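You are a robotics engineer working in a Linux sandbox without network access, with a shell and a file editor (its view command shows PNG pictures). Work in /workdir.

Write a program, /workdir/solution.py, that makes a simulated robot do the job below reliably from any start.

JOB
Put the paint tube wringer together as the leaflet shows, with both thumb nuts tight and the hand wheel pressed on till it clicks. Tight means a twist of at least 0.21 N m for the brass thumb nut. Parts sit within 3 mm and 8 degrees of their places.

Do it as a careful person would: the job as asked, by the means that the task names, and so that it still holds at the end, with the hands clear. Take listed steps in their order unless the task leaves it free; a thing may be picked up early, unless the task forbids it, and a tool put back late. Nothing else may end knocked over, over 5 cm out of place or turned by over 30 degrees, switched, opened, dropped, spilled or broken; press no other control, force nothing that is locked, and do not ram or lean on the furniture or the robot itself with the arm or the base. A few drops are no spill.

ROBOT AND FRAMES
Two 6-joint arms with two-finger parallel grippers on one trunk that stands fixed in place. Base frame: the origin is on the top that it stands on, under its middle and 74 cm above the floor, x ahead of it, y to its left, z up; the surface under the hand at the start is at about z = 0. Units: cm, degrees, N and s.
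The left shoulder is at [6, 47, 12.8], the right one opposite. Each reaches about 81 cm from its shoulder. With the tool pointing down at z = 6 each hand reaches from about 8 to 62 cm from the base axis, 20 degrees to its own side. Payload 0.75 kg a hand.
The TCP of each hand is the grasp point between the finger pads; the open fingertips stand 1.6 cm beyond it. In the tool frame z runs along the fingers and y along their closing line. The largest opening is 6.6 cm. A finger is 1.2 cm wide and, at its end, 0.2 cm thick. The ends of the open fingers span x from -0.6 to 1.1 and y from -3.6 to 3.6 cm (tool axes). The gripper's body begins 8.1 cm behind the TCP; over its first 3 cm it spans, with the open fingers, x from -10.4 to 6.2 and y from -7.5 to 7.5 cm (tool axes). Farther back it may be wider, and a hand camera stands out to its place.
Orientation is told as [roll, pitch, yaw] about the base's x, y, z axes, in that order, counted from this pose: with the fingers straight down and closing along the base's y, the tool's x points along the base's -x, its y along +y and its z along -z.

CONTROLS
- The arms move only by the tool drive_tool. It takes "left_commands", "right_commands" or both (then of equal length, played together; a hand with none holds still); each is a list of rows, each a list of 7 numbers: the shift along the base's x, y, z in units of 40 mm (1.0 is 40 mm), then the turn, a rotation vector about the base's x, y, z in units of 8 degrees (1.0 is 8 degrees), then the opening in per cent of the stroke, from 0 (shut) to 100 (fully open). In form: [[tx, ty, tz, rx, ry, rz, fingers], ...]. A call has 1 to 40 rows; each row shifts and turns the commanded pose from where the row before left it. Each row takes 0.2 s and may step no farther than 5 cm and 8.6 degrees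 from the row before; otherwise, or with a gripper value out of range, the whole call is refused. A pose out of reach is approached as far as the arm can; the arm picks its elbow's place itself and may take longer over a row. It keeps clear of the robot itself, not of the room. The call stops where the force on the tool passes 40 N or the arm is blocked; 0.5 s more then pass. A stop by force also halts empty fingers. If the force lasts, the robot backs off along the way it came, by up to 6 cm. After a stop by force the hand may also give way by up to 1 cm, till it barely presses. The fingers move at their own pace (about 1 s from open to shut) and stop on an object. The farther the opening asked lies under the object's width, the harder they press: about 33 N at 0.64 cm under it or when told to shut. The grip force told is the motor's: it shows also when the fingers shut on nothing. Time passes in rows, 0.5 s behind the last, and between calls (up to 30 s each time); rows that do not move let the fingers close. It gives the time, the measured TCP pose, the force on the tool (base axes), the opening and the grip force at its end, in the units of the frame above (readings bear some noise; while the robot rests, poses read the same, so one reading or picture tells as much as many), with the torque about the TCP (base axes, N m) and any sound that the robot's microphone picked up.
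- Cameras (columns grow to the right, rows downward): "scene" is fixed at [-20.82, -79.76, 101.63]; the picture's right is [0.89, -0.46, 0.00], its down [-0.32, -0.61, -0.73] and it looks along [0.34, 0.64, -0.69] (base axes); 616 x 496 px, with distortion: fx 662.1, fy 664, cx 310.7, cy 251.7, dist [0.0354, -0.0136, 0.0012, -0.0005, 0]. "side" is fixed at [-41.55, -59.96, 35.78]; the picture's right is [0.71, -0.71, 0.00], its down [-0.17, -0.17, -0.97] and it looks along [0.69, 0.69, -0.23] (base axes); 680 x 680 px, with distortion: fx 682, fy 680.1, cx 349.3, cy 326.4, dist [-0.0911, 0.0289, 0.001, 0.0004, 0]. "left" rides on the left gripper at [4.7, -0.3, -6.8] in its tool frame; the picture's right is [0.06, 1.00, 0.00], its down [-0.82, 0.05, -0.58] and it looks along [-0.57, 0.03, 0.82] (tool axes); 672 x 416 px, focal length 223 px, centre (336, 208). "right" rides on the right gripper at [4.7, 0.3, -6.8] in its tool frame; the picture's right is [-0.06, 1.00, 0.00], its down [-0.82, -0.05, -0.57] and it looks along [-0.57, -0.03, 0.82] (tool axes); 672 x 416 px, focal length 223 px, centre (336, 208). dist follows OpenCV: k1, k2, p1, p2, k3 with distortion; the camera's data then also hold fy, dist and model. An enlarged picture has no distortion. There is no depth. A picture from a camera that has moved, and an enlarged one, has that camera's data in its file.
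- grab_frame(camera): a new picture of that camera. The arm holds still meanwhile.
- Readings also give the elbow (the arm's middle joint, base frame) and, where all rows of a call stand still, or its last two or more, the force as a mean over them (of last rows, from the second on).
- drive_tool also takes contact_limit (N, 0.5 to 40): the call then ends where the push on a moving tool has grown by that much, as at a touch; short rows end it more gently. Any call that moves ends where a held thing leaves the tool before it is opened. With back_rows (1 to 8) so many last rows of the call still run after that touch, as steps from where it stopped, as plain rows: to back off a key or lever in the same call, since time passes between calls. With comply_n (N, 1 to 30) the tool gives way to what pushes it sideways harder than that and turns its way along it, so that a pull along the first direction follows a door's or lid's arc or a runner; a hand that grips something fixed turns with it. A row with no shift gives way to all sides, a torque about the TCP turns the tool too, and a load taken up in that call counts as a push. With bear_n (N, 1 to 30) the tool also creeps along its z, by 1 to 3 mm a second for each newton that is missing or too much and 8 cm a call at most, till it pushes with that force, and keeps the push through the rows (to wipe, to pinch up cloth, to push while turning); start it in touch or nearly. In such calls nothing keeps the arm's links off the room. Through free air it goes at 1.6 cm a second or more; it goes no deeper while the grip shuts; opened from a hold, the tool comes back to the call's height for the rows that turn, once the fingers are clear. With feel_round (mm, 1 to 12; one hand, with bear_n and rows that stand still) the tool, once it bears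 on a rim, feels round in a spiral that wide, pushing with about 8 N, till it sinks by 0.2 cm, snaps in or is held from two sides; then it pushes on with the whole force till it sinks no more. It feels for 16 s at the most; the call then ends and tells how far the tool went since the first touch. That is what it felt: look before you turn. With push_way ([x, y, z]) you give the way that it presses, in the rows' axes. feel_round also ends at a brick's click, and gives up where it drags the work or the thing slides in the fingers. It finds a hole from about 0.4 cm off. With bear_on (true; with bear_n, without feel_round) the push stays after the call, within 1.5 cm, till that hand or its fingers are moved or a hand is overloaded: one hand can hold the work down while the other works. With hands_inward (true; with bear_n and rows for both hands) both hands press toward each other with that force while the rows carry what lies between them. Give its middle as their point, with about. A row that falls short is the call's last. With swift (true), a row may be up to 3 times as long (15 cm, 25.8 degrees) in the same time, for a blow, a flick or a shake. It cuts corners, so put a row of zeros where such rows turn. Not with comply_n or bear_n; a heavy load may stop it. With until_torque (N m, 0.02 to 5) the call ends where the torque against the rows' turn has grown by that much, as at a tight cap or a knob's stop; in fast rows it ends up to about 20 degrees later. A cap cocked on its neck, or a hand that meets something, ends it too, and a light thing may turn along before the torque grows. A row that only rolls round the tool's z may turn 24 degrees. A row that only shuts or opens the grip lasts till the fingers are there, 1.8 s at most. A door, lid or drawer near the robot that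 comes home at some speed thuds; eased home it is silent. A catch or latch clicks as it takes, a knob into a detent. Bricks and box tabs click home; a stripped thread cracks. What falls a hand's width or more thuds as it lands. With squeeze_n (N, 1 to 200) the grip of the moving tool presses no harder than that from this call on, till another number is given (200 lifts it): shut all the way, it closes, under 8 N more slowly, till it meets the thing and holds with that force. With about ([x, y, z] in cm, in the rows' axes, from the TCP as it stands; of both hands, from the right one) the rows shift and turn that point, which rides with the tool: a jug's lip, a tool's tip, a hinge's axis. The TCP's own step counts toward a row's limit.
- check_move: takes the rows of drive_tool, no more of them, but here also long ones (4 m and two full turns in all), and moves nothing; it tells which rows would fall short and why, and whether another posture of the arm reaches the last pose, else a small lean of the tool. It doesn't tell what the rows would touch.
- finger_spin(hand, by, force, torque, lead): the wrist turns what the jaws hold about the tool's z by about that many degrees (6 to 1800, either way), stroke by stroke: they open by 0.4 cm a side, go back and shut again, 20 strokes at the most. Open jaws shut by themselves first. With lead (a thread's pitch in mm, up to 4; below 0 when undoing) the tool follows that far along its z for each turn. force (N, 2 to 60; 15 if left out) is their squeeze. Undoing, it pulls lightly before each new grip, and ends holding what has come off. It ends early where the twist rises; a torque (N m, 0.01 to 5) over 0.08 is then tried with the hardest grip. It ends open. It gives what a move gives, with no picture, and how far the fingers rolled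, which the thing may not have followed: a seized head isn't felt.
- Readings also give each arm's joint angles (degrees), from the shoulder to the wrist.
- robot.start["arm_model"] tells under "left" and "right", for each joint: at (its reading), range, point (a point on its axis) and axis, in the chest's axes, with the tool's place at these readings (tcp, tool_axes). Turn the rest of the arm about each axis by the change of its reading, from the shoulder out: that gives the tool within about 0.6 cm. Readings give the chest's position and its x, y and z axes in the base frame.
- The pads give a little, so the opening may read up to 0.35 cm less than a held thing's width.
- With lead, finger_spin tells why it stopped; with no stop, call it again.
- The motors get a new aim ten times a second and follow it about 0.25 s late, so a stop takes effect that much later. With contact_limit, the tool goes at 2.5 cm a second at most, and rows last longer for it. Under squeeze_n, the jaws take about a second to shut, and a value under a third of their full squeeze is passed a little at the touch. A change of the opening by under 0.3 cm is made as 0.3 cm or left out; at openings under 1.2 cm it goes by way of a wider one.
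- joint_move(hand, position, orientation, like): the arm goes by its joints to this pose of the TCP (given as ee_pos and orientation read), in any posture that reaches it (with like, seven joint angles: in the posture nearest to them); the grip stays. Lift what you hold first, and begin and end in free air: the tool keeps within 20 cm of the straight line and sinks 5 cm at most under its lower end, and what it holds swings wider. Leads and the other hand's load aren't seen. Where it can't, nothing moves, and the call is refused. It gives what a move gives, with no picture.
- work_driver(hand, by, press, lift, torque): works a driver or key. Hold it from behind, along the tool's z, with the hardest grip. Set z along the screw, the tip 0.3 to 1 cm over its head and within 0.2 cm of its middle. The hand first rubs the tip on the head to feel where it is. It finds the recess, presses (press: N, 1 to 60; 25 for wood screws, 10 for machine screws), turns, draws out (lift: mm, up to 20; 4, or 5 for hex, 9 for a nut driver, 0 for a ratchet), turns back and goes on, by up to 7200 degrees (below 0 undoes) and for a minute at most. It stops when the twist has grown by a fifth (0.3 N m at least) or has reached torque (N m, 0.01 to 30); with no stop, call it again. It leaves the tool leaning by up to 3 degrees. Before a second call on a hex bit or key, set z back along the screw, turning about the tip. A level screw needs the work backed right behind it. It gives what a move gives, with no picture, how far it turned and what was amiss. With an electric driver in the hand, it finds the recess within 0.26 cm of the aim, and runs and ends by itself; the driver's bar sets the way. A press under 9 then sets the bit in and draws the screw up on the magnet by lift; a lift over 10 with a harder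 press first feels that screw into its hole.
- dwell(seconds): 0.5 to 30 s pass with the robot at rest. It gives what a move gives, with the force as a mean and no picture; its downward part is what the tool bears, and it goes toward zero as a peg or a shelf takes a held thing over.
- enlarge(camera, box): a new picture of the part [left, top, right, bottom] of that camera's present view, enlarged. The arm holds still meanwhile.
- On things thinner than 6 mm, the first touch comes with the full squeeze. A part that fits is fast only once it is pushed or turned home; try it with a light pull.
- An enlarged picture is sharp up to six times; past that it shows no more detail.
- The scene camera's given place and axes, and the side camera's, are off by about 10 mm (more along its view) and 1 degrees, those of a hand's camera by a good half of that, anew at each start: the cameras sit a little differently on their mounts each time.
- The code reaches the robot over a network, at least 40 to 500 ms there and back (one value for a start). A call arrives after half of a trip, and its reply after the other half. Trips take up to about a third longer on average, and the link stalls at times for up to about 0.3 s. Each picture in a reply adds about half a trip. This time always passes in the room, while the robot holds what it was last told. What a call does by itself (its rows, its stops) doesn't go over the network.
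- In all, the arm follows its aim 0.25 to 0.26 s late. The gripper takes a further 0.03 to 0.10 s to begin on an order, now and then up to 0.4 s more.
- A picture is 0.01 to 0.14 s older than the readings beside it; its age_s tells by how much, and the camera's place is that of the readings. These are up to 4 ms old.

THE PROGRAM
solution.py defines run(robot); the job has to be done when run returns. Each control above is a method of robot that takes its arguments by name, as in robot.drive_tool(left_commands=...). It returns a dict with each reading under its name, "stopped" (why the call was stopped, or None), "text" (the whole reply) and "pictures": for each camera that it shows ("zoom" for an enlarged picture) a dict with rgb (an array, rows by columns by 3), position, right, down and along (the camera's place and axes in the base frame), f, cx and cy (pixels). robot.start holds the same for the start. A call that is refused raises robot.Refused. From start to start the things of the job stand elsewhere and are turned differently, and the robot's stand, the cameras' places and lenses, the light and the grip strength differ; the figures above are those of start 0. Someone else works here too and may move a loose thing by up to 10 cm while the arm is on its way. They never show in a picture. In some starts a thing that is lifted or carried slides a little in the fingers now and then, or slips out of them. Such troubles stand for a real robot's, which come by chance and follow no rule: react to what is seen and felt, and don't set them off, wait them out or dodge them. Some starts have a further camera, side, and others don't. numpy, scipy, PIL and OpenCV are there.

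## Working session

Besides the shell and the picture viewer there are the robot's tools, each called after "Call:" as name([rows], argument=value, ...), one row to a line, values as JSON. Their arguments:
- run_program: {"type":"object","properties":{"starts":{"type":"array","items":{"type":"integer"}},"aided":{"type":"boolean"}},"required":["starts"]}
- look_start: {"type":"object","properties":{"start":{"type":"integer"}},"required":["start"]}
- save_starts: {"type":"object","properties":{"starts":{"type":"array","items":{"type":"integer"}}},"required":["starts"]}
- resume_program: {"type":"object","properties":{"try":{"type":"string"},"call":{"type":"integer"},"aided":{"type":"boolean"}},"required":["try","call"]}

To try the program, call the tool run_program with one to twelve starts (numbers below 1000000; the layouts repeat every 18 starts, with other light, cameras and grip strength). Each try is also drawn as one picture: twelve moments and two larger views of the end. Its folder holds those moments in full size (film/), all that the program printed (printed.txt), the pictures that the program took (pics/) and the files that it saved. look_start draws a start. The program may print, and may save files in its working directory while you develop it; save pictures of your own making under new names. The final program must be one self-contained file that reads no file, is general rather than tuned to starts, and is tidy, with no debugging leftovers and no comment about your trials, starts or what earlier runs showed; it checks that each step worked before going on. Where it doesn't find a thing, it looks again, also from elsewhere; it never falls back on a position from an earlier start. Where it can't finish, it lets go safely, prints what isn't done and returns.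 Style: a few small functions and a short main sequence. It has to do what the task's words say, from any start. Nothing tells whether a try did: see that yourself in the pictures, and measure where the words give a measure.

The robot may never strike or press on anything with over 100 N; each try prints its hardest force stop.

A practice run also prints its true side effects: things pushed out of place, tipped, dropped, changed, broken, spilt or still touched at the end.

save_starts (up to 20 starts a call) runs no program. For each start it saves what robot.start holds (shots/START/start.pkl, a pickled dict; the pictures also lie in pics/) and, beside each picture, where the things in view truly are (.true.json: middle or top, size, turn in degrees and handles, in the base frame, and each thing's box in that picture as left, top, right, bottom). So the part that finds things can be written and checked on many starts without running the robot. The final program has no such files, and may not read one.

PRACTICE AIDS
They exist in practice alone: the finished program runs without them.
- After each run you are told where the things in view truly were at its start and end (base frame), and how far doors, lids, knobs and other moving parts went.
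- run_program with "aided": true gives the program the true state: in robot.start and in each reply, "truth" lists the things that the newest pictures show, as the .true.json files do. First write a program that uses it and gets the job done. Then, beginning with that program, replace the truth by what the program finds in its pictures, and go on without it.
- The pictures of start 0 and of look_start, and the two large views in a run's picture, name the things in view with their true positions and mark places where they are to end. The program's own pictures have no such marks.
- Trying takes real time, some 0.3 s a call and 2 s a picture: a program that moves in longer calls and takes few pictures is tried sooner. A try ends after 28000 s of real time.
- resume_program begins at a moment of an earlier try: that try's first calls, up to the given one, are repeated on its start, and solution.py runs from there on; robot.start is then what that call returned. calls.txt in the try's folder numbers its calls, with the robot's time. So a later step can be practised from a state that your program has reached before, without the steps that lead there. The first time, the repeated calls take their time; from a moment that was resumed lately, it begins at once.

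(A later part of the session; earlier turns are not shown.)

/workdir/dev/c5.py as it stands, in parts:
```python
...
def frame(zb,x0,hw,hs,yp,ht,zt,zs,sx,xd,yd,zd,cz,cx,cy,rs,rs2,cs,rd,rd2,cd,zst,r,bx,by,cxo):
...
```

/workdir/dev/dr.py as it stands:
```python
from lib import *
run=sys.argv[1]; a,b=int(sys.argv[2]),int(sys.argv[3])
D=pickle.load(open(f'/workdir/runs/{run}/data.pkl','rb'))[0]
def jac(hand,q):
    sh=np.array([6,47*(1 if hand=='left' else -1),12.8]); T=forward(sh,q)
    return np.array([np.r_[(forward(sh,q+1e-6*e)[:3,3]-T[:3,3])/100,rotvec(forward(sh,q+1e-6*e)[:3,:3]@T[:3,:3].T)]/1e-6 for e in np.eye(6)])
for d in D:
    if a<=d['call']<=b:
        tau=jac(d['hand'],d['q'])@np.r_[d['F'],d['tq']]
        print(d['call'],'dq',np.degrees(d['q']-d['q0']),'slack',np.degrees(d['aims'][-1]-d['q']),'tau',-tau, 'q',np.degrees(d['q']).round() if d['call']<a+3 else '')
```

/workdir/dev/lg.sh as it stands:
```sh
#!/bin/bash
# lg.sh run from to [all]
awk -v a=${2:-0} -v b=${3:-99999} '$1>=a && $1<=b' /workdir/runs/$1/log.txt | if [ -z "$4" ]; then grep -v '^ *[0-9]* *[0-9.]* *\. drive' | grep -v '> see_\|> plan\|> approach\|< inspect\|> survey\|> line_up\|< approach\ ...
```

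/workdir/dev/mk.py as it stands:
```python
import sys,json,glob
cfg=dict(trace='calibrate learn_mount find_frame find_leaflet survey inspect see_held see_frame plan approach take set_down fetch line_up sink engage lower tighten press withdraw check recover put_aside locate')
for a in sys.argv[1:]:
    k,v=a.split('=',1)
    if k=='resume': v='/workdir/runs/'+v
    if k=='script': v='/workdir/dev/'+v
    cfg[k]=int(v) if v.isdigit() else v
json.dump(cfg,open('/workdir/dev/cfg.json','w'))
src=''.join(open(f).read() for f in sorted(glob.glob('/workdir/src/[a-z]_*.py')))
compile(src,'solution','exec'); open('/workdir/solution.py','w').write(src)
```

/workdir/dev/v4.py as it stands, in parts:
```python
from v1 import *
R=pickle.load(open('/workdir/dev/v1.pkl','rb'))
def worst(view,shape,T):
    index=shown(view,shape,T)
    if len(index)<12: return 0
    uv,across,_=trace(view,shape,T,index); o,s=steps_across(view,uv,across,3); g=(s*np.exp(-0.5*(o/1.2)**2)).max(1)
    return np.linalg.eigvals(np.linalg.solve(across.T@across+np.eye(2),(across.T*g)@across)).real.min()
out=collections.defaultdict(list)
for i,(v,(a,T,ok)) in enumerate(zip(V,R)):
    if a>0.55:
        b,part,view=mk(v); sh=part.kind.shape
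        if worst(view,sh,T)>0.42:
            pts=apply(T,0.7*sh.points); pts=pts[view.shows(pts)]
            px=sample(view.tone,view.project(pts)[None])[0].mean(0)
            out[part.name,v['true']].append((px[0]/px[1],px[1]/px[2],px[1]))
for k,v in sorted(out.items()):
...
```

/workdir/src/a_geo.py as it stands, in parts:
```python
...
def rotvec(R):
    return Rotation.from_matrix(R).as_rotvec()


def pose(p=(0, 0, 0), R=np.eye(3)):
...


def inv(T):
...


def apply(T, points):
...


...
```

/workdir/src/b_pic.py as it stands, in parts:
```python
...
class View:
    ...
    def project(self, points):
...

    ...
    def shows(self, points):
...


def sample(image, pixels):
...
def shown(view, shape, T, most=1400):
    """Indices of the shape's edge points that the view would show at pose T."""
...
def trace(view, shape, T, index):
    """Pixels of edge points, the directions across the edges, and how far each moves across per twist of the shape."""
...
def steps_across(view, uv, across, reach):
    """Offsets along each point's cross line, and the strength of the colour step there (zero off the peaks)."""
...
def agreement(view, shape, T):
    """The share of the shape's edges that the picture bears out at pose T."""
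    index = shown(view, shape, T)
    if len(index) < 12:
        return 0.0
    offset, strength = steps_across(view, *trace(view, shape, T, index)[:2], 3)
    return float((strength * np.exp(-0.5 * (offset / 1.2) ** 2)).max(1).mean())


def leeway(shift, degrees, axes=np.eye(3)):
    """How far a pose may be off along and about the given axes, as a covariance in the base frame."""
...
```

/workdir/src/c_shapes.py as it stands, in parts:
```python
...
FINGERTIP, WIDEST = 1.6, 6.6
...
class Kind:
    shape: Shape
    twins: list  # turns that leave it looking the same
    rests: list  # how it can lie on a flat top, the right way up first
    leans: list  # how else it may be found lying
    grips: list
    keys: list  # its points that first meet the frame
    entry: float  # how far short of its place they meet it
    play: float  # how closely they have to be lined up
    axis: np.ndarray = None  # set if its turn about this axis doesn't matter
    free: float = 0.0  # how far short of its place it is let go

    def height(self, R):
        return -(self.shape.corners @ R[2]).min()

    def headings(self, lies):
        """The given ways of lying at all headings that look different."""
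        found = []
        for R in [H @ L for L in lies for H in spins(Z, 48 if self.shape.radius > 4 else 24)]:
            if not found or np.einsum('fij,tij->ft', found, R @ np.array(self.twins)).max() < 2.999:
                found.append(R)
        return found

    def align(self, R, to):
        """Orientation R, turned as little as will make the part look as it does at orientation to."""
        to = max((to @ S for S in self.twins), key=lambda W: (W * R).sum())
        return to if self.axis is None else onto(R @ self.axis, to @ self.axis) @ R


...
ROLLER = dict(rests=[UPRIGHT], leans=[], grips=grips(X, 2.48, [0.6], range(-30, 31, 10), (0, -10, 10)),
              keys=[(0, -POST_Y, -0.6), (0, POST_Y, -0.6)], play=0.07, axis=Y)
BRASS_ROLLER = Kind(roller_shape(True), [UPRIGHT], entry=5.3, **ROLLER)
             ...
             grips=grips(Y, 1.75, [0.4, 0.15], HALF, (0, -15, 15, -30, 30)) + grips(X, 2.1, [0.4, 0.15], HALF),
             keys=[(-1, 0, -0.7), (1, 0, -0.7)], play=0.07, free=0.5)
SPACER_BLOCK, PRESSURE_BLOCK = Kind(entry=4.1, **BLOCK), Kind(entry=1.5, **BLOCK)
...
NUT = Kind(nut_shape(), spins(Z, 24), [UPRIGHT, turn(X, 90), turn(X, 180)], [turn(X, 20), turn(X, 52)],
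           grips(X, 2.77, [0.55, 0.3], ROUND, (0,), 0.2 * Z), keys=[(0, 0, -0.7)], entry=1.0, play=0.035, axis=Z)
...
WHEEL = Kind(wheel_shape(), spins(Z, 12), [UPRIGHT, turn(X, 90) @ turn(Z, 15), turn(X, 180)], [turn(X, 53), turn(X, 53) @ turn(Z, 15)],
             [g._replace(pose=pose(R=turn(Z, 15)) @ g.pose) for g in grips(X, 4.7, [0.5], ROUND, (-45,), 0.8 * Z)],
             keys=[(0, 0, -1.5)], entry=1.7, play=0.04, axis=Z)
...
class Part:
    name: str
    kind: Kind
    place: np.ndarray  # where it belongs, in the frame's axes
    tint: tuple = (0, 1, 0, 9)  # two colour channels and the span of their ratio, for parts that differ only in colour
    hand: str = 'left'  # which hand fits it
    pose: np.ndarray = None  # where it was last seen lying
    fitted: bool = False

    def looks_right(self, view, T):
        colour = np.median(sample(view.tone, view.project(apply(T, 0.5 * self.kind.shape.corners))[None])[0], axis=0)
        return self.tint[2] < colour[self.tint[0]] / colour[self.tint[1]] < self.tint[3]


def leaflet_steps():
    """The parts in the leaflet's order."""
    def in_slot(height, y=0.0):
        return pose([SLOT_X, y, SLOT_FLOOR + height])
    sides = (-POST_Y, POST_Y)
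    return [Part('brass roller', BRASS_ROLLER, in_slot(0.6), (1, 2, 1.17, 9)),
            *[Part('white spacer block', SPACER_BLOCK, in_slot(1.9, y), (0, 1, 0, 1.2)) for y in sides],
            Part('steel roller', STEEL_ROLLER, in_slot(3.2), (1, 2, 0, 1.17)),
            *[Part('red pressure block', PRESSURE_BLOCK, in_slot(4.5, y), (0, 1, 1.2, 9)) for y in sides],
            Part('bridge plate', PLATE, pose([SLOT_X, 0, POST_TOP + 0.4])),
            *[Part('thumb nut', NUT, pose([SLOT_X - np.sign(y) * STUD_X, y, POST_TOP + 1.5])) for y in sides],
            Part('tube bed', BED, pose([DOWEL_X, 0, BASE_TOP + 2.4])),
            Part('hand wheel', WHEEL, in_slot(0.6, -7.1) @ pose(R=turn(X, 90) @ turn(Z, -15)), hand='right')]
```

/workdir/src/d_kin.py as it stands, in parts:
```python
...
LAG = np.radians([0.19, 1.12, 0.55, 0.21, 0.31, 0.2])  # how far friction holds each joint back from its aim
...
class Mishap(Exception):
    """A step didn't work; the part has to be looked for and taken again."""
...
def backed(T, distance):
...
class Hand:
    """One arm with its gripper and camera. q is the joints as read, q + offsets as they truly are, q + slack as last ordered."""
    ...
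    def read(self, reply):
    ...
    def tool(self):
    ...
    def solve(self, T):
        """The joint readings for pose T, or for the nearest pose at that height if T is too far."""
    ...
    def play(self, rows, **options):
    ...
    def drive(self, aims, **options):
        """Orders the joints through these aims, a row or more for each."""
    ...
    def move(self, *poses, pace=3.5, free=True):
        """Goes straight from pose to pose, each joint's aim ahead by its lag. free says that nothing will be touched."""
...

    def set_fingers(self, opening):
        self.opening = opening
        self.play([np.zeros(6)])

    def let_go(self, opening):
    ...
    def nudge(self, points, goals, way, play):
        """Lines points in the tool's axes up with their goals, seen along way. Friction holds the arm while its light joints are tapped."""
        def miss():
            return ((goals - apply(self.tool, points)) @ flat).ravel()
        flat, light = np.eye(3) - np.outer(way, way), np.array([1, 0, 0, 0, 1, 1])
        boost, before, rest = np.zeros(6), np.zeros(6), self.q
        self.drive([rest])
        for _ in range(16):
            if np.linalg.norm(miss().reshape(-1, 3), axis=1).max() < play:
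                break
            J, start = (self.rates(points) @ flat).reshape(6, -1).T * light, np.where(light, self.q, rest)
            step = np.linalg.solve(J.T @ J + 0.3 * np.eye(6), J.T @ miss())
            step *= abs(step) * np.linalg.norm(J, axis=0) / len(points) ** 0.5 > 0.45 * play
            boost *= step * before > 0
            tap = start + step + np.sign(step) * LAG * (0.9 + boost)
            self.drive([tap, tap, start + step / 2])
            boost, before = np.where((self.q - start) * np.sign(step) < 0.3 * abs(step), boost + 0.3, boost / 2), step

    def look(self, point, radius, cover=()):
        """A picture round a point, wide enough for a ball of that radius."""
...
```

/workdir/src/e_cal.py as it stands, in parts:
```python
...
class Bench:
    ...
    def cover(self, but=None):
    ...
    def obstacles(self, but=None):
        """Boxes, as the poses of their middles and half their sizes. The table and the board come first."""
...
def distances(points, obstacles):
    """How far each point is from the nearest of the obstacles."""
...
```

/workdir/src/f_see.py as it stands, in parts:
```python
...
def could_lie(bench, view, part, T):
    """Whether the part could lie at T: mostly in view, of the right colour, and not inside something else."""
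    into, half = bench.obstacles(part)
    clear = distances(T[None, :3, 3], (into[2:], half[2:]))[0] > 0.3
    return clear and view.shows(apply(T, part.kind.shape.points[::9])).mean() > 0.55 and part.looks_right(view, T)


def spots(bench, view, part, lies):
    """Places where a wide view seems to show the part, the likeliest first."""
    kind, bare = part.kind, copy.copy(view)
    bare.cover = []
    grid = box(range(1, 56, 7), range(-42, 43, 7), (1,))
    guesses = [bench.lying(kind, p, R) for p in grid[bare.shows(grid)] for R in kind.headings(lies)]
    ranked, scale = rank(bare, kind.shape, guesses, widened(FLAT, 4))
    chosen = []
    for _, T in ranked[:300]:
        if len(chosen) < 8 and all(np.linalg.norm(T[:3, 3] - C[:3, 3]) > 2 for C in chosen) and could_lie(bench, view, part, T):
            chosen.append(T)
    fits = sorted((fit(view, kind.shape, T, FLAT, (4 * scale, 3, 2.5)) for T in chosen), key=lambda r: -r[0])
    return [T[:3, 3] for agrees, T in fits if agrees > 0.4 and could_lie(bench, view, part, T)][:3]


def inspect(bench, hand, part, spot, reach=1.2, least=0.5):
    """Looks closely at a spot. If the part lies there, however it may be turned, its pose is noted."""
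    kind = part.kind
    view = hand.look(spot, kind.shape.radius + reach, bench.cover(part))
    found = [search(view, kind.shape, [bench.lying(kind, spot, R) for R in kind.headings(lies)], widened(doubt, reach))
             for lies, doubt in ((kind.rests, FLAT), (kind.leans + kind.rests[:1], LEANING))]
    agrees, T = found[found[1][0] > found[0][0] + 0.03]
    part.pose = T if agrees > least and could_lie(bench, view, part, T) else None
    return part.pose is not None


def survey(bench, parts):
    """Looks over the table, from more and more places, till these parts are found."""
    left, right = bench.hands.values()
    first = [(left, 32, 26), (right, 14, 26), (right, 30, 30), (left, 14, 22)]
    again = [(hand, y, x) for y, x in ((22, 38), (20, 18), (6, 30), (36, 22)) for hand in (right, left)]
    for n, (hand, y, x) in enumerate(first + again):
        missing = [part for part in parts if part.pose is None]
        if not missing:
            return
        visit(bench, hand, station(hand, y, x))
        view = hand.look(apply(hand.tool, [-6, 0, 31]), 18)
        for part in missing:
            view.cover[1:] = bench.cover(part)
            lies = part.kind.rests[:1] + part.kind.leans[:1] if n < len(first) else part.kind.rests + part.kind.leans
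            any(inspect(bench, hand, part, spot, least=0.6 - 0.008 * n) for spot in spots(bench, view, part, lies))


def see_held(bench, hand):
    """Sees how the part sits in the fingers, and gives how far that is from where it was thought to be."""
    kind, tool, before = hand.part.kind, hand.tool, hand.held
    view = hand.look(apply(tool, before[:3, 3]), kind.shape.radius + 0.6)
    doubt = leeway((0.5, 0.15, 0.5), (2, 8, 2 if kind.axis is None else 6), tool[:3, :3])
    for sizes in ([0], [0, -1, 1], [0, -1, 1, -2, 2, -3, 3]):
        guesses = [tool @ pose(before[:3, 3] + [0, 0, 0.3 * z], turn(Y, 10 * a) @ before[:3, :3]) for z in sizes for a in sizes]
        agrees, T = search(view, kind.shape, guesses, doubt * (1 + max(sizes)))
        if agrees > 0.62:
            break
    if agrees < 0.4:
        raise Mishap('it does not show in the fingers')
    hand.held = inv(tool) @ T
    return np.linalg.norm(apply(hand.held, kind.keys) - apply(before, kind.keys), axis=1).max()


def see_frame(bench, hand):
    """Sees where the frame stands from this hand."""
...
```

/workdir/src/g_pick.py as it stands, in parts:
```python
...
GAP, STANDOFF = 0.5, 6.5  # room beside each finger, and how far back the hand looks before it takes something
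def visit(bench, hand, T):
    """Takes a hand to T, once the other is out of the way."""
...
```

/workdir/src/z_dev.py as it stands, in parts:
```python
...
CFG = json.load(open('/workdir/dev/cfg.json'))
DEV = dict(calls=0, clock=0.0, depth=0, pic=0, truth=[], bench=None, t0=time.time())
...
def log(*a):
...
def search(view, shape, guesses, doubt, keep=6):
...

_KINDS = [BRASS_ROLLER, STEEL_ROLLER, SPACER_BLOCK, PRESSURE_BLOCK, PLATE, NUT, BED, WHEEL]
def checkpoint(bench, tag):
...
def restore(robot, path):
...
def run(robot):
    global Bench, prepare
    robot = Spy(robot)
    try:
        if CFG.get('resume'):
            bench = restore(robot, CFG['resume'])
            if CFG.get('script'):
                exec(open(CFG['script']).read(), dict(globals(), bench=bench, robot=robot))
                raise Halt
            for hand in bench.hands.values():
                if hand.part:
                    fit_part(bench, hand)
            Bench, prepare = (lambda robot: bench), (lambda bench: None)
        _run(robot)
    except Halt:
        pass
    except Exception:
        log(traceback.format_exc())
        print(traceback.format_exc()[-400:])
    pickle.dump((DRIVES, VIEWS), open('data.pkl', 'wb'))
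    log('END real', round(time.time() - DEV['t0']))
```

```bash
cd /workdir/dev && sed -i 's/; pts=pts\[view.shows(pts)\]/; pts=pts[view.shows(pts)]\n            if not len(pts): continue/' v4.py && python3 v4.py
```

```text
('brass roller', True) 8 r/g [1.02 1.04 1.06] g/b [1.19 1.21 1.25] g [0.95 0.98 0.99] 
('bridge plate', False) 3 r/g [0.81 1.01 1.03] g/b [1.02 1.08 1.09] g [0.76 0.99 1.04] [[1.0099999904632568, 1.0199999809265137, 0.9900000095367432], [0.8100000023841858, 1.0800000429153442, 0.7599999904632568], [1.0299999713897705, 1.090000033378601, 1.0399999618530273]]
('bridge plate', True) 8 r/g [0.98 0.99 1.01] g/b [0.99 1.   1.01] g [0.85 0.91 0.95] 
('hand wheel', True) 8 r/g [0.98 1.   1.07] g/b [0.99 1.01 1.06] g [0.36 0.67 0.91] 
('red pressure block', True) 16 r/g [1.49 1.66 1.96] g/b [1.03 1.08 1.14] g [0.46 0.58 0.67] 
('steel roller', False) 2 r/g [1.05 1.05 1.05] g/b [1.17 1.2  1.24] g [0.96 0.97 0.99] [[1.0499999523162842, 1.2400000095367432, 0.9599999785423279], [1.0499999523162842, 1.1699999570846558, 0.9900000095367432]]
('steel roller', True) 9 r/g [0.99 1.01 1.01] g/b [1.   1.01 1.02] g [0.98 1.   1.03] 
('thumb nut', True) 16 r/g [1.01 1.09 1.15] g/b [1.02 1.63 2.01] g [0.75 0.92 1.03] 
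('tube bed', False) 1 r/g [0.78 0.78 0.78] g/b [1.11 1.11 1.11] g [0.83 0.83 0.83] [[0.7799999713897705, 1.1100000143051147, 0.8299999833106995]]
('tube bed', True) 8 r/g [1.03 1.04 1.08] g/b [1.06 1.08 1.13] g [0.89 0.93 0.95] 
('white spacer block', False) 6 r/g [0.96 0.99 1.63] g/b [0.98 1.02 1.2 ] g [0.4  0.92 1.1 ] [[1.0299999713897705, 1.0800000429153442, 0.7400000095367432], [0.9900000095367432, 1.0, 1.100000023841858], [0.9599999785423279, 1.0399999618530273, 0.8799999952316284], [1.6299999952316284, 1.2000000476837158, 0.4000000059604645], [0.9900000095367432, 1.0, 1.0800000429153442], [0.9900000095367432, 0.9800000190734863, 0.949999988079071]]
('white spacer block', True) 17 r/g [0.98 1.01 1.03] g/b [1.   1.02 1.07] g [0.81 1.01 1.08] 
```

```bash
cd /workdir && python3 - <<'EOF'
def sub(f,a,b):
    s=open(f).read(); assert s.count(a)==1,(f,a,s.count(a)); open(f,'w').write(s.replace(a,b))
sub('src/b_pic.py','''    """The share of the shape's edges that the picture bears out at pose T."""
    index = shown(view, shape, T)
    if len(index) < 12:
        return 0.0
    offset, strength = steps_across(view, *trace(view, shape, T, index)[:2], 3)
    return float((strength * np.exp(-0.5 * (offset / 1.2) ** 2)).max(1).mean())
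''','''    """The share of the shape's edges that the picture bears out at pose T: in all, and in the direction where it is least."""
    index = shown(view, shape, T)
    if len(index) < 12:
        return 0.0
    uv, across, _ = trace(view, shape, T, index)
    offset, strength = steps_across(view, uv, across, 3)
    met = (strength * np.exp(-0.5 * (offset / 1.2) ** 2)).max(1)
    least = np.linalg.eigvals(np.linalg.solve(across.T @ across + np.eye(2), (across.T * met) @ across)).real.min()
    return float(met.mean() + least) / 2
''')
sub('src/c_shapes.py','''    tint: tuple = (0, 1, 0, 9)  # two colour channels and the span of their ratio, for parts that differ only in colour
''','''    tint: tuple = ((0.9, 0.85), (1.22, 9))  # the least and the most of red over green, and of green over blue
''')
sub('src/c_shapes.py','''        colour = np.median(sample(view.tone, view.project(apply(T, 0.5 * self.kind.shape.corners))[None])[0], axis=0)
        return self.tint[2] < colour[self.tint[0]] / colour[self.tint[1]] < self.tint[3]
''','''        """Whether most of the part would be in view at T, and its colour shows there."""
        points = apply(T, 0.7 * self.kind.shape.points[::5])
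        seen = view.shows(points)
        if seen.mean() < 0.55:
            return False
        colour = sample(view.tone, view.project(points[seen])[None])[0].mean(0)
        return (colour[:2] / colour[1:] > self.tint[0]).all() and (colour[:2] / colour[1:] < self.tint[1]).all()
''')
sub('src/c_shapes.py','(1, 2, 1.17, 9)','((0.9, 1.11), (1.22, 9))')
sub('src/c_shapes.py',', (0, 1, 0, 1.2))',')')
sub('src/c_shapes.py','(1, 2, 0, 1.17)','((0.9, 0.85), (1.22, 1.11))')
sub('src/c_shapes.py','(0, 1, 1.2, 9)','((1.22, 0.85), (9, 9))')
sub('src/c_shapes.py',"    free: float = 0.0  # how far short of its place it is let go\n","")
sub('src/c_shapes.py',"play=0.07, free=0.5","play=0.1")
sub('src/c_shapes.py',"play=0.07, axis=Y","play=0.1, axis=Y")
sub('src/f_see.py','''    """Whether the part could lie at T: mostly in view, of the right colour, and not inside something else."""
    into, half = bench.obstacles(part)
    clear = distances(T[None, :3, 3], (into[2:], half[2:]))[0] > 0.3
    return clear and view.shows(apply(T, part.kind.shape.points[::9])).mean() > 0.55 and part.looks_right(view, T)
''','''    """Whether what shows at T could be the part, and is not inside something else."""
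    into, half = bench.obstacles(part)
    return distances(T[None, :3, 3], (into[2:], half[2:]))[0] > 0.3 and part.looks_right(view, T)
''')
sub('src/f_see.py','reach=1.2, least=0.5','reach=1.2, least=0.46')
sub('src/f_see.py','least=0.6 - 0.008 * n','least=0.58 - 0.008 * n')
sub('src/f_see.py','if agrees > 0.4 and could_lie','if agrees > 0.35 and could_lie')
sub('src/f_see.py','missing = [part for part in parts if part.pose is None]','missing = sorted((part for part in parts if part.pose is None), key=lambda part: -part.kind.shape.radius)')
sub('src/f_see.py','kind.shape.radius + 0.6)','kind.shape.radius + 0.6, bench.cover())')
sub('src/f_see.py','if agrees > 0.62:','if agrees > 0.58:')
sub('src/d_kin.py','''        boost, before, rest = np.zeros(6), np.zeros(6), self.q
        self.drive([rest])
        for _ in range(16):
            if np.linalg.norm(miss().reshape(-1, 3), axis=1).max() < play:
                break
''','''        boost, before, rest = np.zeros(6), np.zeros(6), self.q
        for n in range(10):
            if np.linalg.norm(miss().reshape(-1, 3), axis=1).max() < play + 0.008 * n:
                break
''')
sub('src/d_kin.py','''            self.drive([tap, tap, start + step / 2])
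            boost, before = np.where((self.q - start) * np.sign(step) < 0.3 * abs(step), boost + 0.3, boost / 2), step
''','''            self.drive([tap, tap, start + step / 2])
            boost, before = np.where((self.q - start) * np.sign(step) < 0.3 * abs(step), boost + 0.3, boost / 2), step
            self.slack += 0.5 * light * (self.q - start - step)  # a joint that strays shows where its aim truly lies
''')
sub('src/d_kin.py','''    def set_fingers(self''','''    def bear(self, way, distance, force, **options):
        """Creeps straight along way, about so far, or till it presses with that force."""
        start = self.q
        self.play([np.zeros(6)] * int(np.clip(distance / 0.25, 2, 40)), bear_n=force, push_way=[*map(float, way)], **options)
        self.slack = 0 * LAG if self.reply['stopped'] else (self.slack + 4 * (self.q - start)).clip(-LAG, LAG)

    def set_fingers(self''')
EOF
cat > src/h_fit.py <<'EOF'
# ---------------------------------------------------------------- fitting the parts

def way_in(bench, part):
    return bench.frame[:3, 1] if part.kind is WHEEL else -bench.frame[:3, 2]


def goal(bench, hand, short=0.0):
    """The tool's pose with the held part this far short of its place."""
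    home = bench.frame @ hand.part.place
    R = hand.part.kind.align(home[:3, :3] @ hand.grip.pose[:3, :3] @ hand.held[:3, :3], home[:3, :3])
    return pose(home[:3, 3] - short * way_in(bench, hand.part), R) @ inv(hand.held)


def shortfall(bench, hand):
    """How far the held part still has to go."""
    return (bench.frame @ hand.part.place - hand.tool @ hand.held)[:3, 3] @ way_in(bench, hand.part)


def line_up(bench, hand):
    """Brings the held part just short of where it meets the frame, and in line with its place."""
    kind = hand.part.kind
    for short in (2.5, 0.6):
        hand.move(goal(bench, hand, kind.entry + short), pace=1.2)
        see_held(bench, hand)
        see_frame(bench, hand)
    hand.nudge(apply(hand.held, kind.keys), apply(goal(bench, hand) @ hand.held, kind.keys), way_in(bench, hand.part), kind.play)


def slide_in(bench, hand):
    """Lets the held part creep into its place; where it stands on a rim, it feels for the way in."""
    way = way_in(bench, hand.part)
    for attempt in range(4):
        line_up(bench, hand)
        hand.bear(way, shortfall(bench, hand) + 2.5, 5)
        if shortfall(bench, hand) > 0.35:
            hand.bear(way, 0, 9, feel_round=4)
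        if shortfall(bench, hand) < 0.35:
            return
        hand.bear(-way, hand.part.kind.entry + 4 - shortfall(bench, hand), 5)
    raise Mishap('it will not go in')


def screw_on(bench, hand):
    raise Halt


def press_on(bench, hand):
    raise Halt


def withdraw(hand):
    hand.let_go(min(hand.grip.width + GAP, WIDEST))
    hand.move(backed(hand.tool, 6), pace=1.2)


def check(bench, hand, part):
    """Looks whether the part sits in its place."""
    see_frame(bench, hand)
    home = bench.frame @ part.place
    view = hand.look(home[:3, 3], part.kind.shape.radius + 1.5, bench.cover(part))
    agrees, T = search(view, part.kind.shape, [home], leeway(0.3, 3))
    part.fitted = True


def fit_part(bench, hand):
    part = hand.part
    visit(bench, hand, goal(bench, hand, part.kind.entry + 4))
    {NUT: screw_on, WHEEL: press_on}.get(part.kind, slide_in)(bench, hand)
    withdraw(hand)
    check(bench, hand, part)


EOF
python3 - <<'EOF'
def sub(f,a,b):
    s=open(f).read(); assert s.count(a)==1,(f,a,s.count(a)); open(f,'w').write(s.replace(a,b))
sub('/workdir/src/z_dev.py',"_KINDS = ",'''_bear = Hand.bear
def _borne(self, way, distance, force, **k):
    def off():
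        if self.part is None:
            return self.tool[:3, 3]
        b = DEV['bench']
        P = self.tool @ self.held
        return (P - b.frame @ self.part.place)[:3, 3], np.degrees(rotvec(P[:3, :3] @ self.part.kind.align(P[:3, :3], (b.frame @ self.part.place)[:3, :3]).T)).round(1)
    a = off()
    _bear(self, way, distance, force, **k)
    log('bear', force, k or '', *a, '->', *off(), 'F', self.reply.get(self.name + '_mean force'), (self.reply['stopped'] or '')[30:90], self.reply.get('sound', ''))
Hand.bear = _borne

_KINDS = ''')
sub('/workdir/src/z_dev.py',"            bench = restore(robot, CFG['resume'])\n","            bench = DEV['bench'] = restore(robot, CFG['resume'])\n")
EOF
sed -i "s/line_up sink engage lower tighten press withdraw/slide_in screw_on press_on/" dev/mk.py; python3 dev/mk.py stop=8
```

```text
(no output)
```

Call:
run_program(starts=[0,2], aided=true)

```text
start 0: the program ran to its end; ended at 536 s after 247 calls; force stops 0; side effects: wringer bridge is still touched; picture: runs/022_start0/film.png
truly, at the start (base frame, cm): brass roller middle [25.0, 28.2, 2.4], turned -54.0 degrees; steel roller middle [31.5, 29.0, 2.4], turned -55.0 degrees; white spacer block middle [19.7, 12.4, 0.7], turned 11.0 degrees; red pressure block middle [22.6, -14.8, 1.3], turned -112.0 degrees; white spacer block middle [19.5, -9.8, 0.7], turned -176.0 degrees; red pressure block middle [17.2, -24.1, 0.7], turned 146.0 degrees; bridge plate middle [39.5, 29.0, 1.8], turned -90.0 degrees; tube bed middle [39.4, -4.3, 3.0], turned -109.0 degrees; brass thumb nut middle [10.3, 0.6, 0.7], turned -158.0 degrees; brass thumb nut middle [31.5, -20.9, 1.3], turned 115.0 degrees; hand wheel middle [47.0, -21.3, 1.7], turned 150.0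 degrees; wringer frame middle [29.0, 9.0, 6.5], turned -90.0 degrees; wringer board middle [33.0, 9.0, 1.3], turned -90.0 degrees; wringer leaflet middle [58.6, 6.8, 13.3], turned -88.0 degrees
truly, at the end (base frame, cm): brass roller middle [31.0, 8.2, 5.8], turned -3.0 degrees; steel roller middle [31.0, 8.9, 8.4], turned 0.0 degrees; white spacer block middle [31.0, 4.4, 7.1], turned 90.0 degrees; red pressure block middle [31.0, 4.4, 9.7], turned -90.0 degrees; white spacer block middle [31.0, 13.5, 7.1], turned -90.0 degrees; red pressure block middle [31.0, 13.4, 9.7], turned -90.0 degrees; bridge plate middle [31.1, 9.1, 15.2], turned -90.0 degrees; tube bed middle [39.4, -4.3, 3.0], turned -109.0 degrees; brass thumb nut middle [10.3, 0.6, 0.7], turned -158.0 degrees; brass thumb nut middle [31.5, -20.9, 1.3], turned 115.0 degrees; hand wheel middle [47.0, -21.3, 1.7], turned 150.0 degrees; wringer frame middle [29.0, 9.0, 6.5], turned -90.0 degrees; wringer board middle [33.0, 9.0, 1.3], turned -90.0 degrees; wringer leaflet middle [58.6, 6.8, 13.3], turned -88.0 degrees
tion.py", line 1076, in slide_in
    line_up(bench, hand)
    ~~~~~~~^^^^^^^^^^^^^
  File "solution.py", line 1068, in line_up
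    see_frame(bench, hand)
    ~~~~~~~~~^^^^^^^^^^^^^
  File "solution.py", line 1223, in g
    r = f(*a, **k)
  File "solution.py", line 882, in see_frame
    raise Mishap('the frame does not show where it stood')
<run_path>.Mishap: the frame does not show where it stood

start 2: the program ran to its end; ended at 603 s after 263 calls; force stops 0; side effects: wringer nut is still touched; picture: runs/022_start2/film.png
truly, at the start (base frame, cm): brass roller middle [20.0, 23.2, 2.4], turned -56.0 degrees; steel roller middle [26.5, 24.0, 2.4], turned -58.0 degrees; white spacer block middle [28.2, -10.9, 1.3], turned 5.0 degrees; red pressure block middle [22.3, -33.0, 0.7], turned -173.0 degrees; white spacer block middle [24.3, 15.7, 1.3], turned 107.0 degrees; red pressure block middle [7.2, -23.2, 0.7], turned -146.0 degrees; bridge plate middle [34.5, 24.0, 1.8], turned -90.0 degrees; tube bed middle [37.8, 11.4, 3.0], turned -95.0 degrees; brass thumb nut middle [6.7, -7.9, 0.7], turned -59.0 degrees; brass thumb nut middle [25.7, -28.0, 0.8], turned -71.0 degrees; hand wheel middle [36.2, -20.3, 2.1], turned -85.0 degrees; wringer frame middle [24.0, 4.0, 6.5], turned -90.0 degrees; wringer board middle [28.0, 4.0, 1.3], turned -90.0 degrees; wringer leaflet middle [54.3, 2.4, 13.3], turned -84.0 degrees; saucer leaflet middle [57.9, 51.5, 13.3], turned -90.0 degrees
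truly, at the end (base frame, cm): brass roller middle [25.9, 3.3, 5.8], turned 0.0 degrees; steel roller middle [25.9, 4.0, 8.4], turned 1.0 degrees; white spacer block middle [25.9, 8.6, 7.1], turned 91.0 degrees; red pressure block middle [25.8, 8.6, 9.7], turned -89.0 degrees; white spacer block middle [26.0, -0.5, 7.1], turned -89.0 degrees; red pressure block middle [25.9, -0.5, 9.7], turned 91.0 degrees; bridge plate middle [25.8, 4.2, 10.9], turned -90.0 degrees; tube bed middle [37.8, 11.4, 3.0], turned -95.0 degrees; brass thumb nut middle [27.6, -0.7, 16.5], turned -134.0 degrees; brass thumb nut middle [25.7, -28.0, 0.8], turned -71.0 degrees; hand wheel middle [36.2, -20.3, 2.1], turned -85.0 degrees; wringer frame middle [23.9, 4.1, 6.5], turned -90.0 degrees; wringer board middle [28.0, 4.0, 1.3], turned -90.0 degrees; wringer leaflet middle [54.3, 2.4, 13.3], turned -84.0 degrees
```

```bash
cd /workdir; for s in 0 2; do echo == $s; grep -E 'nudge|bear [0-9]|> fetch|> set_down|!|END|CHECKPOINT hold' runs/022_start$s/log.txt | sed 's/  */ /g' | cut -c1-210; done; dev/lg.sh 022_start0 235 260 | head -30
```

```text
== 0
 50 177.9 > fetch brass roller
 58 205.3 CHECKPOINT holding brass roller
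 65 213.0 nudge [ 0.01 -0.09 -0. -0.03 -0.09 0. ] -> [ 0.01 -0.09 -0. -0.03 -0.09 0. ] 0 calls
 66 220.8 bear 5 [0.04 0.09 5.89] [-0.2 -0. -0.2] -> [0.03 0.08 0.24] [-2.8 -0. -0.6] F [3.79, -5.43, 0.86] 
 70 224.2 > fetch white spacer block
 78 238.9 > set_down left [18. -2. 0.7]
 92 267.3 CHECKPOINT holding white spacer block
 99 274.9 nudge [ 0.02 -0. 0. 0.02 -0. 0. ] -> [ 0.02 -0. 0. 0.02 -0. 0. ] 0 calls
 100 281.9 bear 5 [-0.03 0.04 4.63] [ 0. -0. -0.1] -> [-0.03 0.04 0.01] [-2.1 -1.5 -0.8] F [4.67, -6.09, 4.54] 
 104 285.1 > fetch white spacer block
 109 297.4 nudge [-0.05 -0.31 0.08] -> [ 0.02 -0.07 0.02] 1 calls
 113 301.5 CHECKPOINT holding white spacer block
 120 310.8 nudge [ 0.07 -0.06 0. 0.07 -0.06 0. ] -> [ 0.07 -0.06 0. 0.07 -0.06 0. ] 0 calls
 121 317.8 bear 5 [-0.08 0.11 4.77] [-0.2 0.3 0.2] -> [ 0.01 0.06 -0.06] [-0.4 0.3 -0. ] F [-0.08, -0.04, 7.0] 
 125 320.9 > fetch steel roller
 130 333.2 nudge [ 0.06 -0.21 -0. ] -> [-0.05 -0.01 -0. ] 1 calls
 134 337.0 CHECKPOINT holding steel roller
 142 346.4 nudge [ 0.16 -0.13 -0. 0.09 -0.13 -0. ] -> [ 0.03 0.05 -0. -0.03 0.05 0. ] 1 calls
 143 351.6 bear 5 [ 0.01 -0.05 3.43] [-0.6 -0. -0.4] -> [ 0.06 -0.25 1.87] [-1.8 -0. -0.3] F [1.22, -1.79, 3.93] 
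 144 354.0 bear 9 {'feel_round': 4} [ 0.06 -0.25 1.87] [-1.8 -0. -0.3] -> [ 0.04 -0.34 1.27] [-2.1 -0. -0.3] F [-0.23, -0.16, 6.58] it sank and bears again, or is held from two sides; the comm 
 145 358.8 bear 5 [ 0.04 -0.34 1.27] [-2.1 -0. -0.3] -> [ 0.08 -0.26 5.92] [0.2 0. 0.1] F [-1.81, 2.95, -7.45] 
 152 364.8 nudge [ 0.22 -0.03 -0. 0.14 -0.03 -0. ] -> [ 0.02 0.01 -0. -0.04 0.01 0. ] 1 calls
 153 370.2 bear 5 [ 0.03 -0.02 3.63] [ 0.7 0. -0.3] -> [ 0.04 -0.09 0.27] [-0.2 -0. -0.5] F [1.23, -1.68, 1.72] 
 157 373.6 > fetch red pressure block
 163 388.7 nudge [-0.09 0.34 0. ] -> [0.1 0.07 0. ] 1 calls
 167 392.5 > set_down right [18. -4. 0.7]
 182 423.9 CHECKPOINT holding red pressure block
 191 434.6 nudge [0.23 0.06 0. 0.23 0.06 0. ] -> [ 0.01 -0.02 0. 0.01 -0.03 0. ] 2 calls
 192 438.8 bear 5 [-0.01 0.04 2.02] [-0.2 0.2 0.1] -> [-0. -0.06 -0.09] [-1.6 -0.4 -0.1] F [3.37, -6.21, 5.66] 
 196 441.8 > fetch red pressure block
 202 458.8 nudge [-0.04 0.3 0. ] -> [0.03 0.07 0. ] 1 calls
 206 462.8 > set_down right [18. -4. 0.7]
 221 492.9 CHECKPOINT holding red pressure block
 229 506.8 nudge [ 0.11 0.04 -0. 0.11 0.04 -0. ] -> [ 0.02 0. 0. 0.02 -0.01 0. ] 1 calls
 230 511.0 bear 5 [-0.03 0.02 2.07] [ 0. -0.2 0.3] -> [-0.01 -0.04 0.12] [-1.1 -1.1 0. ] F [0.86, -0.51, 4.78] 
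 234 514.0 > fetch bridge plate
 239 525.8 nudge [ 0.11 -0.35 -0. ] -> [ 0.08 -0.02 -0. ] 1 calls
 243 530.1 CHECKPOINT holding bridge plate
 247 535.8 ! see_frame the frame does not show where it stood
 247 535.8 ! slide_in the frame does not show where it stood
 247 535.8 END real 1063
== 2
 52 181.2 > fetch brass roller
 60 215.4 CHECKPOINT holding brass roller
 68 225.6 nudge [ 0.11 0.01 -0. 0.07 0.01 -0. ] -> [ 0.03 -0.04 -0. 0.05 -0.04 -0. ] 1 calls
 69 233.1 bear 5 [-0.02 0.05 6.1 ] [-0.2 -0. 0.1] -> [ 0.07 -0.05 0.71] [-1.6 -0. -0.1] F [1.26, -2.08, 1.3] 
 70 250.8 bear 9 {'feel_round': 4} [ 0.07 -0.05 0.71] [-1.6 -0. -0.1] -> [-0.02 0.1 -0.06] [-4.3 -0. -0.1] F [-0.49, -1.9, 8.87] 
 74 254.1 > fetch white spacer block
 82 269.5 > set_down left [10. 6. 0.77]
 95 295.5 nudge [ 0.25 -0.79 -0.22] -> [0.01 0.06 0.01] 3 calls
 99 300.5 CHECKPOINT holding white spacer block
 107 311.7 nudge [ 0.08 -0.06 0. 0.08 -0.04 0. ] -> [0.01 0.01 0. 0.01 0.02 0. ] 1 calls
 108 318.1 bear 5 [-0.03 -0.01 4.83] [-0.4 -0.2 -0.2] -> [-0.05 0.08 -0.01] [-1.5 -1. -0.5] F [5.5, -8.81, 5.28] 
 112 321.3 > fetch white spacer block
 118 334.7 nudge [-0.21 -0.28 0.07] -> [-0.08 0.05 -0.02] 2 calls
 122 338.9 CHECKPOINT holding white spacer block
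 129 348.6 nudge [-0.05 -0.01 -0. -0.05 -0.01 -0. ] -> [-0.05 -0.01 -0. -0.05 -0.01 -0. ] 0 calls
 130 356.0 bear 5 [0.04 0.02 4.83] [-0.3 -0.2 -0. ] -> [ 0.06 -0.02 0.1 ] [-1. -0.3 -0.1] F [-0.11, -1.35, 6.95] 
 134 359.7 > fetch steel roller
 139 372.2 nudge [-0.31 -0.2 -0. ] -> [-0.12 -0.01 -0. ] 1 calls
 143 376.4 CHECKPOINT holding steel roller
 150 384.5 nudge [-0.03 -0.03 0. -0.05 -0.03 0. ] -> [-0.03 -0.03 0. -0.05 -0.03 0. ] 0 calls
 151 390.4 bear 5 [0.05 0.04 3.13] [-0.5 -0. -0.2] -> [-0. 0.01 0.03] [-2.6 -0. -0.7] F [3.79, -7.18, 1.93] 
 155 393.7 > fetch red pressure block
 161 409.6 nudge [-0.02 0.22 0. ] -> [-0.07 -0.01 -0. ] 1 calls
 165 413.8 > set_down right [10. 6. 0.7]
 180 449.5 CHECKPOINT holding red pressure block
 189 462.2 nudge [ 0.07 -0.17 0. 0.07 -0.17 0. ] -> [ 0.02 0.07 -0. 0.02 0.06 -0. ] 2 calls
 190 466.5 bear 5 [-0.03 -0.06 2.05] [-0.6 -0.3 0.1] -> [ 0.02 -0.02 -0.16] [-1.5 -0.6 -0. ] F [3.81, -8.93, 5.96] 
 194 469.6 > fetch red pressure block
 203 490.7 > set_down right [10. 6. 0.7]
 215 522.1 nudge [ 0.21 -0.11 0. ] -> [0.03 0.02 0. ] 1 calls
 219 526.5 CHECKPOINT holding red pressure block
 226 534.6 nudge [ 0.02 -0.01 0. 0.02 -0.01 0. ] -> [ 0.02 -0.01 0. 0.02 -0.01 0. ] 0 calls
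 227 540.0 bear 5 [-0.03 0.01 2.33] [-0.1 -0.2 0. ] -> [ 0.03 -0.04 -0.08] [-0.5 -0.2 0.1] F [0.36, -1.28, 7.91] 
 231 543.2 > fetch bridge plate
 239 559.2 CHECKPOINT holding bridge plate
 248 571.5 nudge [-0.25 0.02 -0. -0.19 0.04 -0. ] -> [ 0.04 -0.03 0. 0.02 -0.04 0. ] 2 calls
 249 575.7 bear 5 [-0.04 0.04 2.09] [1.1 1. 0.2] -> [-0.06 -0.02 -0.26] [-0.2 0.5 -0.2] F [3.68, -6.6, 4.96] 
 253 578.9 > fetch thumb nut
 258 592.7 nudge [-0.08 -0.27 0. ] -> [-0.11 0.05 0. ] 1 calls
 262 596.7 CHECKPOINT holding thumb nut
 263 603.1 END real 1194
 235 520.8 > inspect left bridge plate [39.8 29.1 1.51]
 236 520.8 see PLATE 0.77 [39.76 29.06 1.78] rot [0. 0.6 0.4] true [39.5, 29.0, 1.8] yaw -90.0 tilt 0 #134
 236 520.8 see PLATE 0.77 [39.76 29.06 1.78] rot [0. 0.8 0.4] true [39.5, 29.0, 1.8] yaw -90.0 tilt 0 #135
 238 524.3 see PLATE 0.84 [39.76 29.04 1.8 ] rot [-0. 0.7 0.3] true [39.5, 29.0, 1.8] yaw -90.0 tilt 0 #136
 239 525.8 nudge [ 0.11 -0.35 -0. ] -> [ 0.08 -0.02 -0. ] 1 calls
 243 530.1 see PLATE 0.83 [39.91 28.93 5.94] rot [0.1 0.3 0.5] true [39.6, 28.9, 6.0] yaw -90.0 tilt 0 #137
 243 530.1 < see_held 0.08 cpu 0.1
 243 530.1 CHECKPOINT holding bridge plate
 244 534.6 > slide_in left
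 246 535.8 see PLATE 0.86 [31.31 9.13 15.15] rot [-0.1 0.1 0.2] true [31.1, 9.1, 15.2] yaw -90.0 tilt 0 #138
 246 535.8 < see_held 0.00 cpu 0.1
 247 535.8 see FRAME 0.00 [29.27 8.92 0.05] rot [-0.4 -0.1 0.4] true [29.0, 9.0, 6.5] yaw -90.0 tilt 0 #139
 247 535.8 see FRAME 0.41 [36.05 -1.71 0.02] rot [ -0.8 0.4 -23.3] true [29.0, 9.0, 6.5] yaw -90.0 tilt 0 #140
 247 535.8 ! see_frame the frame does not show where it stood
 247 535.8 ! slide_in the frame does not show where it stood
 247 535.8 Traceback (most recent call last):
 247 535.8 END real 1063
```

```bash
cd /workdir && dev/lg.sh 022_start0 136 157 all | grep -v '> see' | cut -c1-200; python3 dev/dr.py 022_start0 138 143;  dev/lg.sh 022_start2 240 253 | cut -c1-200; ls runs/022_start0/ov | tail -55 | head -12
```

```text
 136 342.5 . drive_ l 3 [30.87 9.28 14.45] w 2.4 F [ 8.1 -12.7 -0.5] tq [0.18, 0.17, -0.02] 
 137 342.5 see STEEL 0.66 [31.19 9.05 13.43] rot [ 0.2 -0.7 0.7] true [31.0, 9.0, 13.4] yaw -103.0 tilt 90 #89
 137 342.5 < see_held 0.06 cpu 0.2
 138 342.5 see FRAME 0.76 [29.08 9.03 -0. ] rot [0. 0.5 0.4] true [29.0, 9.0, 6.5] yaw -90.0 tilt 0 #90
 139 344.6 . drive_ l 4 [30.72 9.43 12.93] w 2.4 F [ 1.1 -1.4 1.6] tq [0.19, 0.15, -0.01] 
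 140 344.6 see STEEL 0.68 [31.04 9.18 11.91] rot [-0.2 -1.1 0. ] true [30.9, 9.1, 11.9] yaw -108.0 tilt 89 #91
 140 344.6 < see_held 0.01 cpu 0.1
 141 344.6 see FRAME 0.77 [29.14 9.05 0.04] rot [0. 0.3 0.4] true [29.0, 9.0, 6.5] yaw -90.0 tilt 0 #92
 142 346.4 . drive_ l 3 [30.84 9.26 12.88] w 2.4 F [-2. 3.6 -5.9] tq [-0.16, -0.05, 0.0] 
 142 346.4 nudge [ 0.16 -0.13 -0. 0.09 -0.13 -0. ] -> [ 0.03 0.05 -0. -0.03 0.05 0. ] 1 calls
 143 351.6 . drive_ l 23 {'bear_n': 5, 'push_way': [0.0019309242900936354, -0.008552240371289323, -0.9999615646193696]} [30.89 9.09 11.31] w 2.4 F [ 0. -1.9 6.3] tq [0.05, 0.15, 0.05] 
 143 351.6 bear 5 [ 0.01 -0.05 3.43] [-0.6 -0. -0.4] -> [ 0.06 -0.25 1.87] [-1.8 -0. -0.3] F [1.22, -1.79, 3.93] 
 144 354.0 . drive_ l 2 {'bear_n': 9, 'push_way': [0.0019309242900936354, -0.008552240371289323, -0.9999615646193696], 'feel_round': 4} [30.88 9.01 10.72] w 2.4 F [-1.7 3. -0.1] tq [-0.12, -0.08, 0.0]
 144 354.0 bear 9 {'feel_round': 4} [ 0.06 -0.25 1.87] [-1.8 -0. -0.3] -> [ 0.04 -0.34 1.27] [-2.1 -0. -0.3] F [-0.23, -0.16, 6.58] it sank and bears again, or is held from two sides; the comm 
 145 358.8 . drive_ l 21 {'bear_n': 5, 'push_way': [-0.0019309242900936354, 0.008552240371289323, 0.9999615646193696]} [30.9 9.03 15.38] w 2.4 F [ 1.2 -0.1 -8.7] tq [-0.19, -0.08, -0.02] 
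 145 358.8 bear 5 [ 0.04 -0.34 1.27] [-2.1 -0. -0.3] -> [ 0.08 -0.26 5.92] [0.2 0. 0.1] F [-1.81, 2.95, -7.45] 
 146 360.0 . drive_ l 3 [30.88 9.3 15.46] w 2.4 F [ 8.2 -13.3 -0.6] tq [0.23, 0.11, -0.01] 
 147 360.0 see STEEL 0.39 [31.18 8.53 14.42] rot [-6. -2. 0.5] true [31.1, 9.0, 14.5] yaw -92.0 tilt 76 #93
 147 360.0 see STEEL 0.72 [31.21 9.05 14.52] rot [-13.6 -2.5 0.8] true [31.1, 9.0, 14.5] yaw -92.0 tilt 76 #94
 147 360.0 < see_held 1.09 cpu 0.8
 148 360.0 see FRAME 0.76 [29.13 8.99 0.12] rot [-0. 0.3 0.2] true [29.0, 9.0, 6.5] yaw -90.0 tilt 0 #95
 149 362.9 . drive_ l 5 [30.63 9.18 13. ] w 2.4 F [-6.9 12.5 -5.7] tq [-0.25, -0.03, -0.04] 
 150 362.9 see STEEL 0.72 [30.96 9.11 12.03] rot [ 1. -1.6 -0.1] true [30.8, 9.0, 12.0] yaw 160.0 tilt 90 #96
 150 362.9 < see_held 0.20 cpu 0.1
 151 362.9 see FRAME 0.79 [29.14 9.08 0.01] rot [0. 0.2 0.4] true [29.0, 9.0, 6.5] yaw -90.0 tilt 0 #97
 152 364.8 . drive_ l 3 [30.82 9.15 13. ] w 2.4 F [-3.3 4.8 -5.8] tq [-0.2, -0.09, 0.01] 
 152 364.8 nudge [ 0.22 -0.03 -0. 0.14 -0.03 -0. ] -> [ 0.02 0.01 -0. -0.04 0.01 0. ] 1 calls
 153 370.2 . drive_ l 24 {'bear_n': 5, 'push_way': [0.0019309242900936354, -0.008552240371289323, -0.9999615646193696]} [30.82 9.1 9.64] w 2.4 F [ 0.3 -1.2 1.6] tq [0.23, 0.15, 0.07] 
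 153 370.2 bear 5 [ 0.03 -0.02 3.63] [ 0.7 0. -0.3] -> [ 0.04 -0.09 0.27] [-0.2 -0. -0.5] F [1.23, -1.68, 1.72] 
 153 370.2 < slide_in None cpu 2.3
 154 371.4 . drive_ l 1 [30.83 9.07 9.59] w 3.01 F [-0.3 -0.6 3.4] tq [0.18, 0.03, 0.03] 
 155 373.6 . drive_ l 8 [30.97 7.68 15.74] w 3.01 F [-7. 12.7 -5.5] tq [-0.21, -0.12, 0.03] 
 155 373.6 > check left steel roller
 156 373.6 see FRAME 0.76 [29.13 9.02 -0.03] rot [-0. 0.3 0.5] true [29.0, 9.0, 6.5] yaw -90.0 tilt 0 #98
 157 373.6 see STEEL 0.75 [31.12 9.12 8.33] rot [0.1 1.8 0.4] true [31.0, 9.1, 8.4] yaw -1.0 tilt 90 #99
 157 373.6 CHECKPOINT before red pressure block
 157 373.6 > fetch red pressure block
 157 373.6 > survey (red pressure block)
 157 373.6 > take red pressure block
 157 373.6 > approach red pressure block
 157 373.6 > plan red pressure block
 157 373.6 < plan (right,grip(w2.1 z[ 0. 0. -1.] p[0. 0. 1.2] False),[ 22.67 -15.03 1.4 ],[18. -4. 0.7]) cpu 0.5
139 dq [ 0.02 -0.02  2.99 -0.18 -3.19  0.71] slack [ 0.29  1.81 -0.08 -0.43 -0.03  0.01] tau [-0.06  0.48  0.69  0.01  0.11  0.  ] q [-55. -59.  71.  -3.  79.  32.]
142 dq [-0.02  0.09 -0.04  0.04 -0.55 -0.01] slack [ 0.02 -0.09  0.04 -0.04  0.31  0.01] tau [-0.14 -2.5  -2.65 -0.1  -0.66 -0.01] q 
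 240 563.8 > slide_in left
 242 565.2 see PLATE 0.80 [25.95 4.21 14.41] rot [0.9 0.6 0.8] true [25.9, 3.9, 14.4] yaw -90.0 tilt 1 #133
 242 565.2 < see_held 0.03 cpu 0.1
 243 565.2 see FRAME 0.00 [24.05 4.23 0.02] rot [-0.1 -0.1 0.8] true [23.9, 4.1, 6.5] yaw -90.0 tilt 0 #134
 243 565.2 see FRAME 0.86 [24.14 4.3 0.11] rot [0.2 0. 0.7] true [23.9, 4.1, 6.5] yaw -90.0 tilt 0 #135
 245 568.2 see PLATE 0.81 [26.16 4.38 13.25] rot [0.4 0.4 0.6] true [26.1, 4.2, 13.3] yaw -90.0 tilt 0 #136
 245 568.2 < see_held 0.04 cpu 0.1
 246 568.2 see FRAME 0.83 [24.07 4.31 0.21] rot [-0.3 -0.4 1. ] true [23.9, 4.1, 6.5] yaw -90.0 tilt 0 #137
 248 571.5 nudge [-0.25 0.02 -0. -0.19 0.04 -0. ] -> [ 0.04 -0.03 0. 0.02 -0.04 0. ] 2 calls
 249 575.7 bear 5 [-0.04 0.04 2.09] [1.1 1. 0.2] -> [-0.06 -0.02 -0.26] [-0.2 0.5 -0.2] F [3.68, -6.6, 4.96] 
 251 578.9 > check left bridge plate
 252 578.9 see FRAME 0.51 [23.98 4.27 0.06] rot [-0.1 0. 0.7] true [23.9, 4.1, 6.5] yaw -90.0 tilt 0 #138
 253 578.9 see PLATE 0.85 [25.85 4.4 10.89] rot [0.6 0.5 0.7] true [25.8, 4.2, 10.9] yaw -90.0 tilt 0 #139
 253 578.9 CHECKPOINT before thumb nut
 253 578.9 > fetch thumb nut
 253 578.9 > take thumb nut
 253 578.9 < plan (left,grip(w2.77 z[ 0. 0. -1.] p[0. 0. 1.25] True),[ 6.81 -7.93 0.76],None) cpu 1.8
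0127_086.jpg
0129_087.jpg
0134_088.jpg
0137_089.jpg
0138_090.jpg
0140_091.jpg
0141_092.jpg
0147_093.jpg
0147_094.jpg
0148_095.jpg
0150_096.jpg
0151_097.jpg
```

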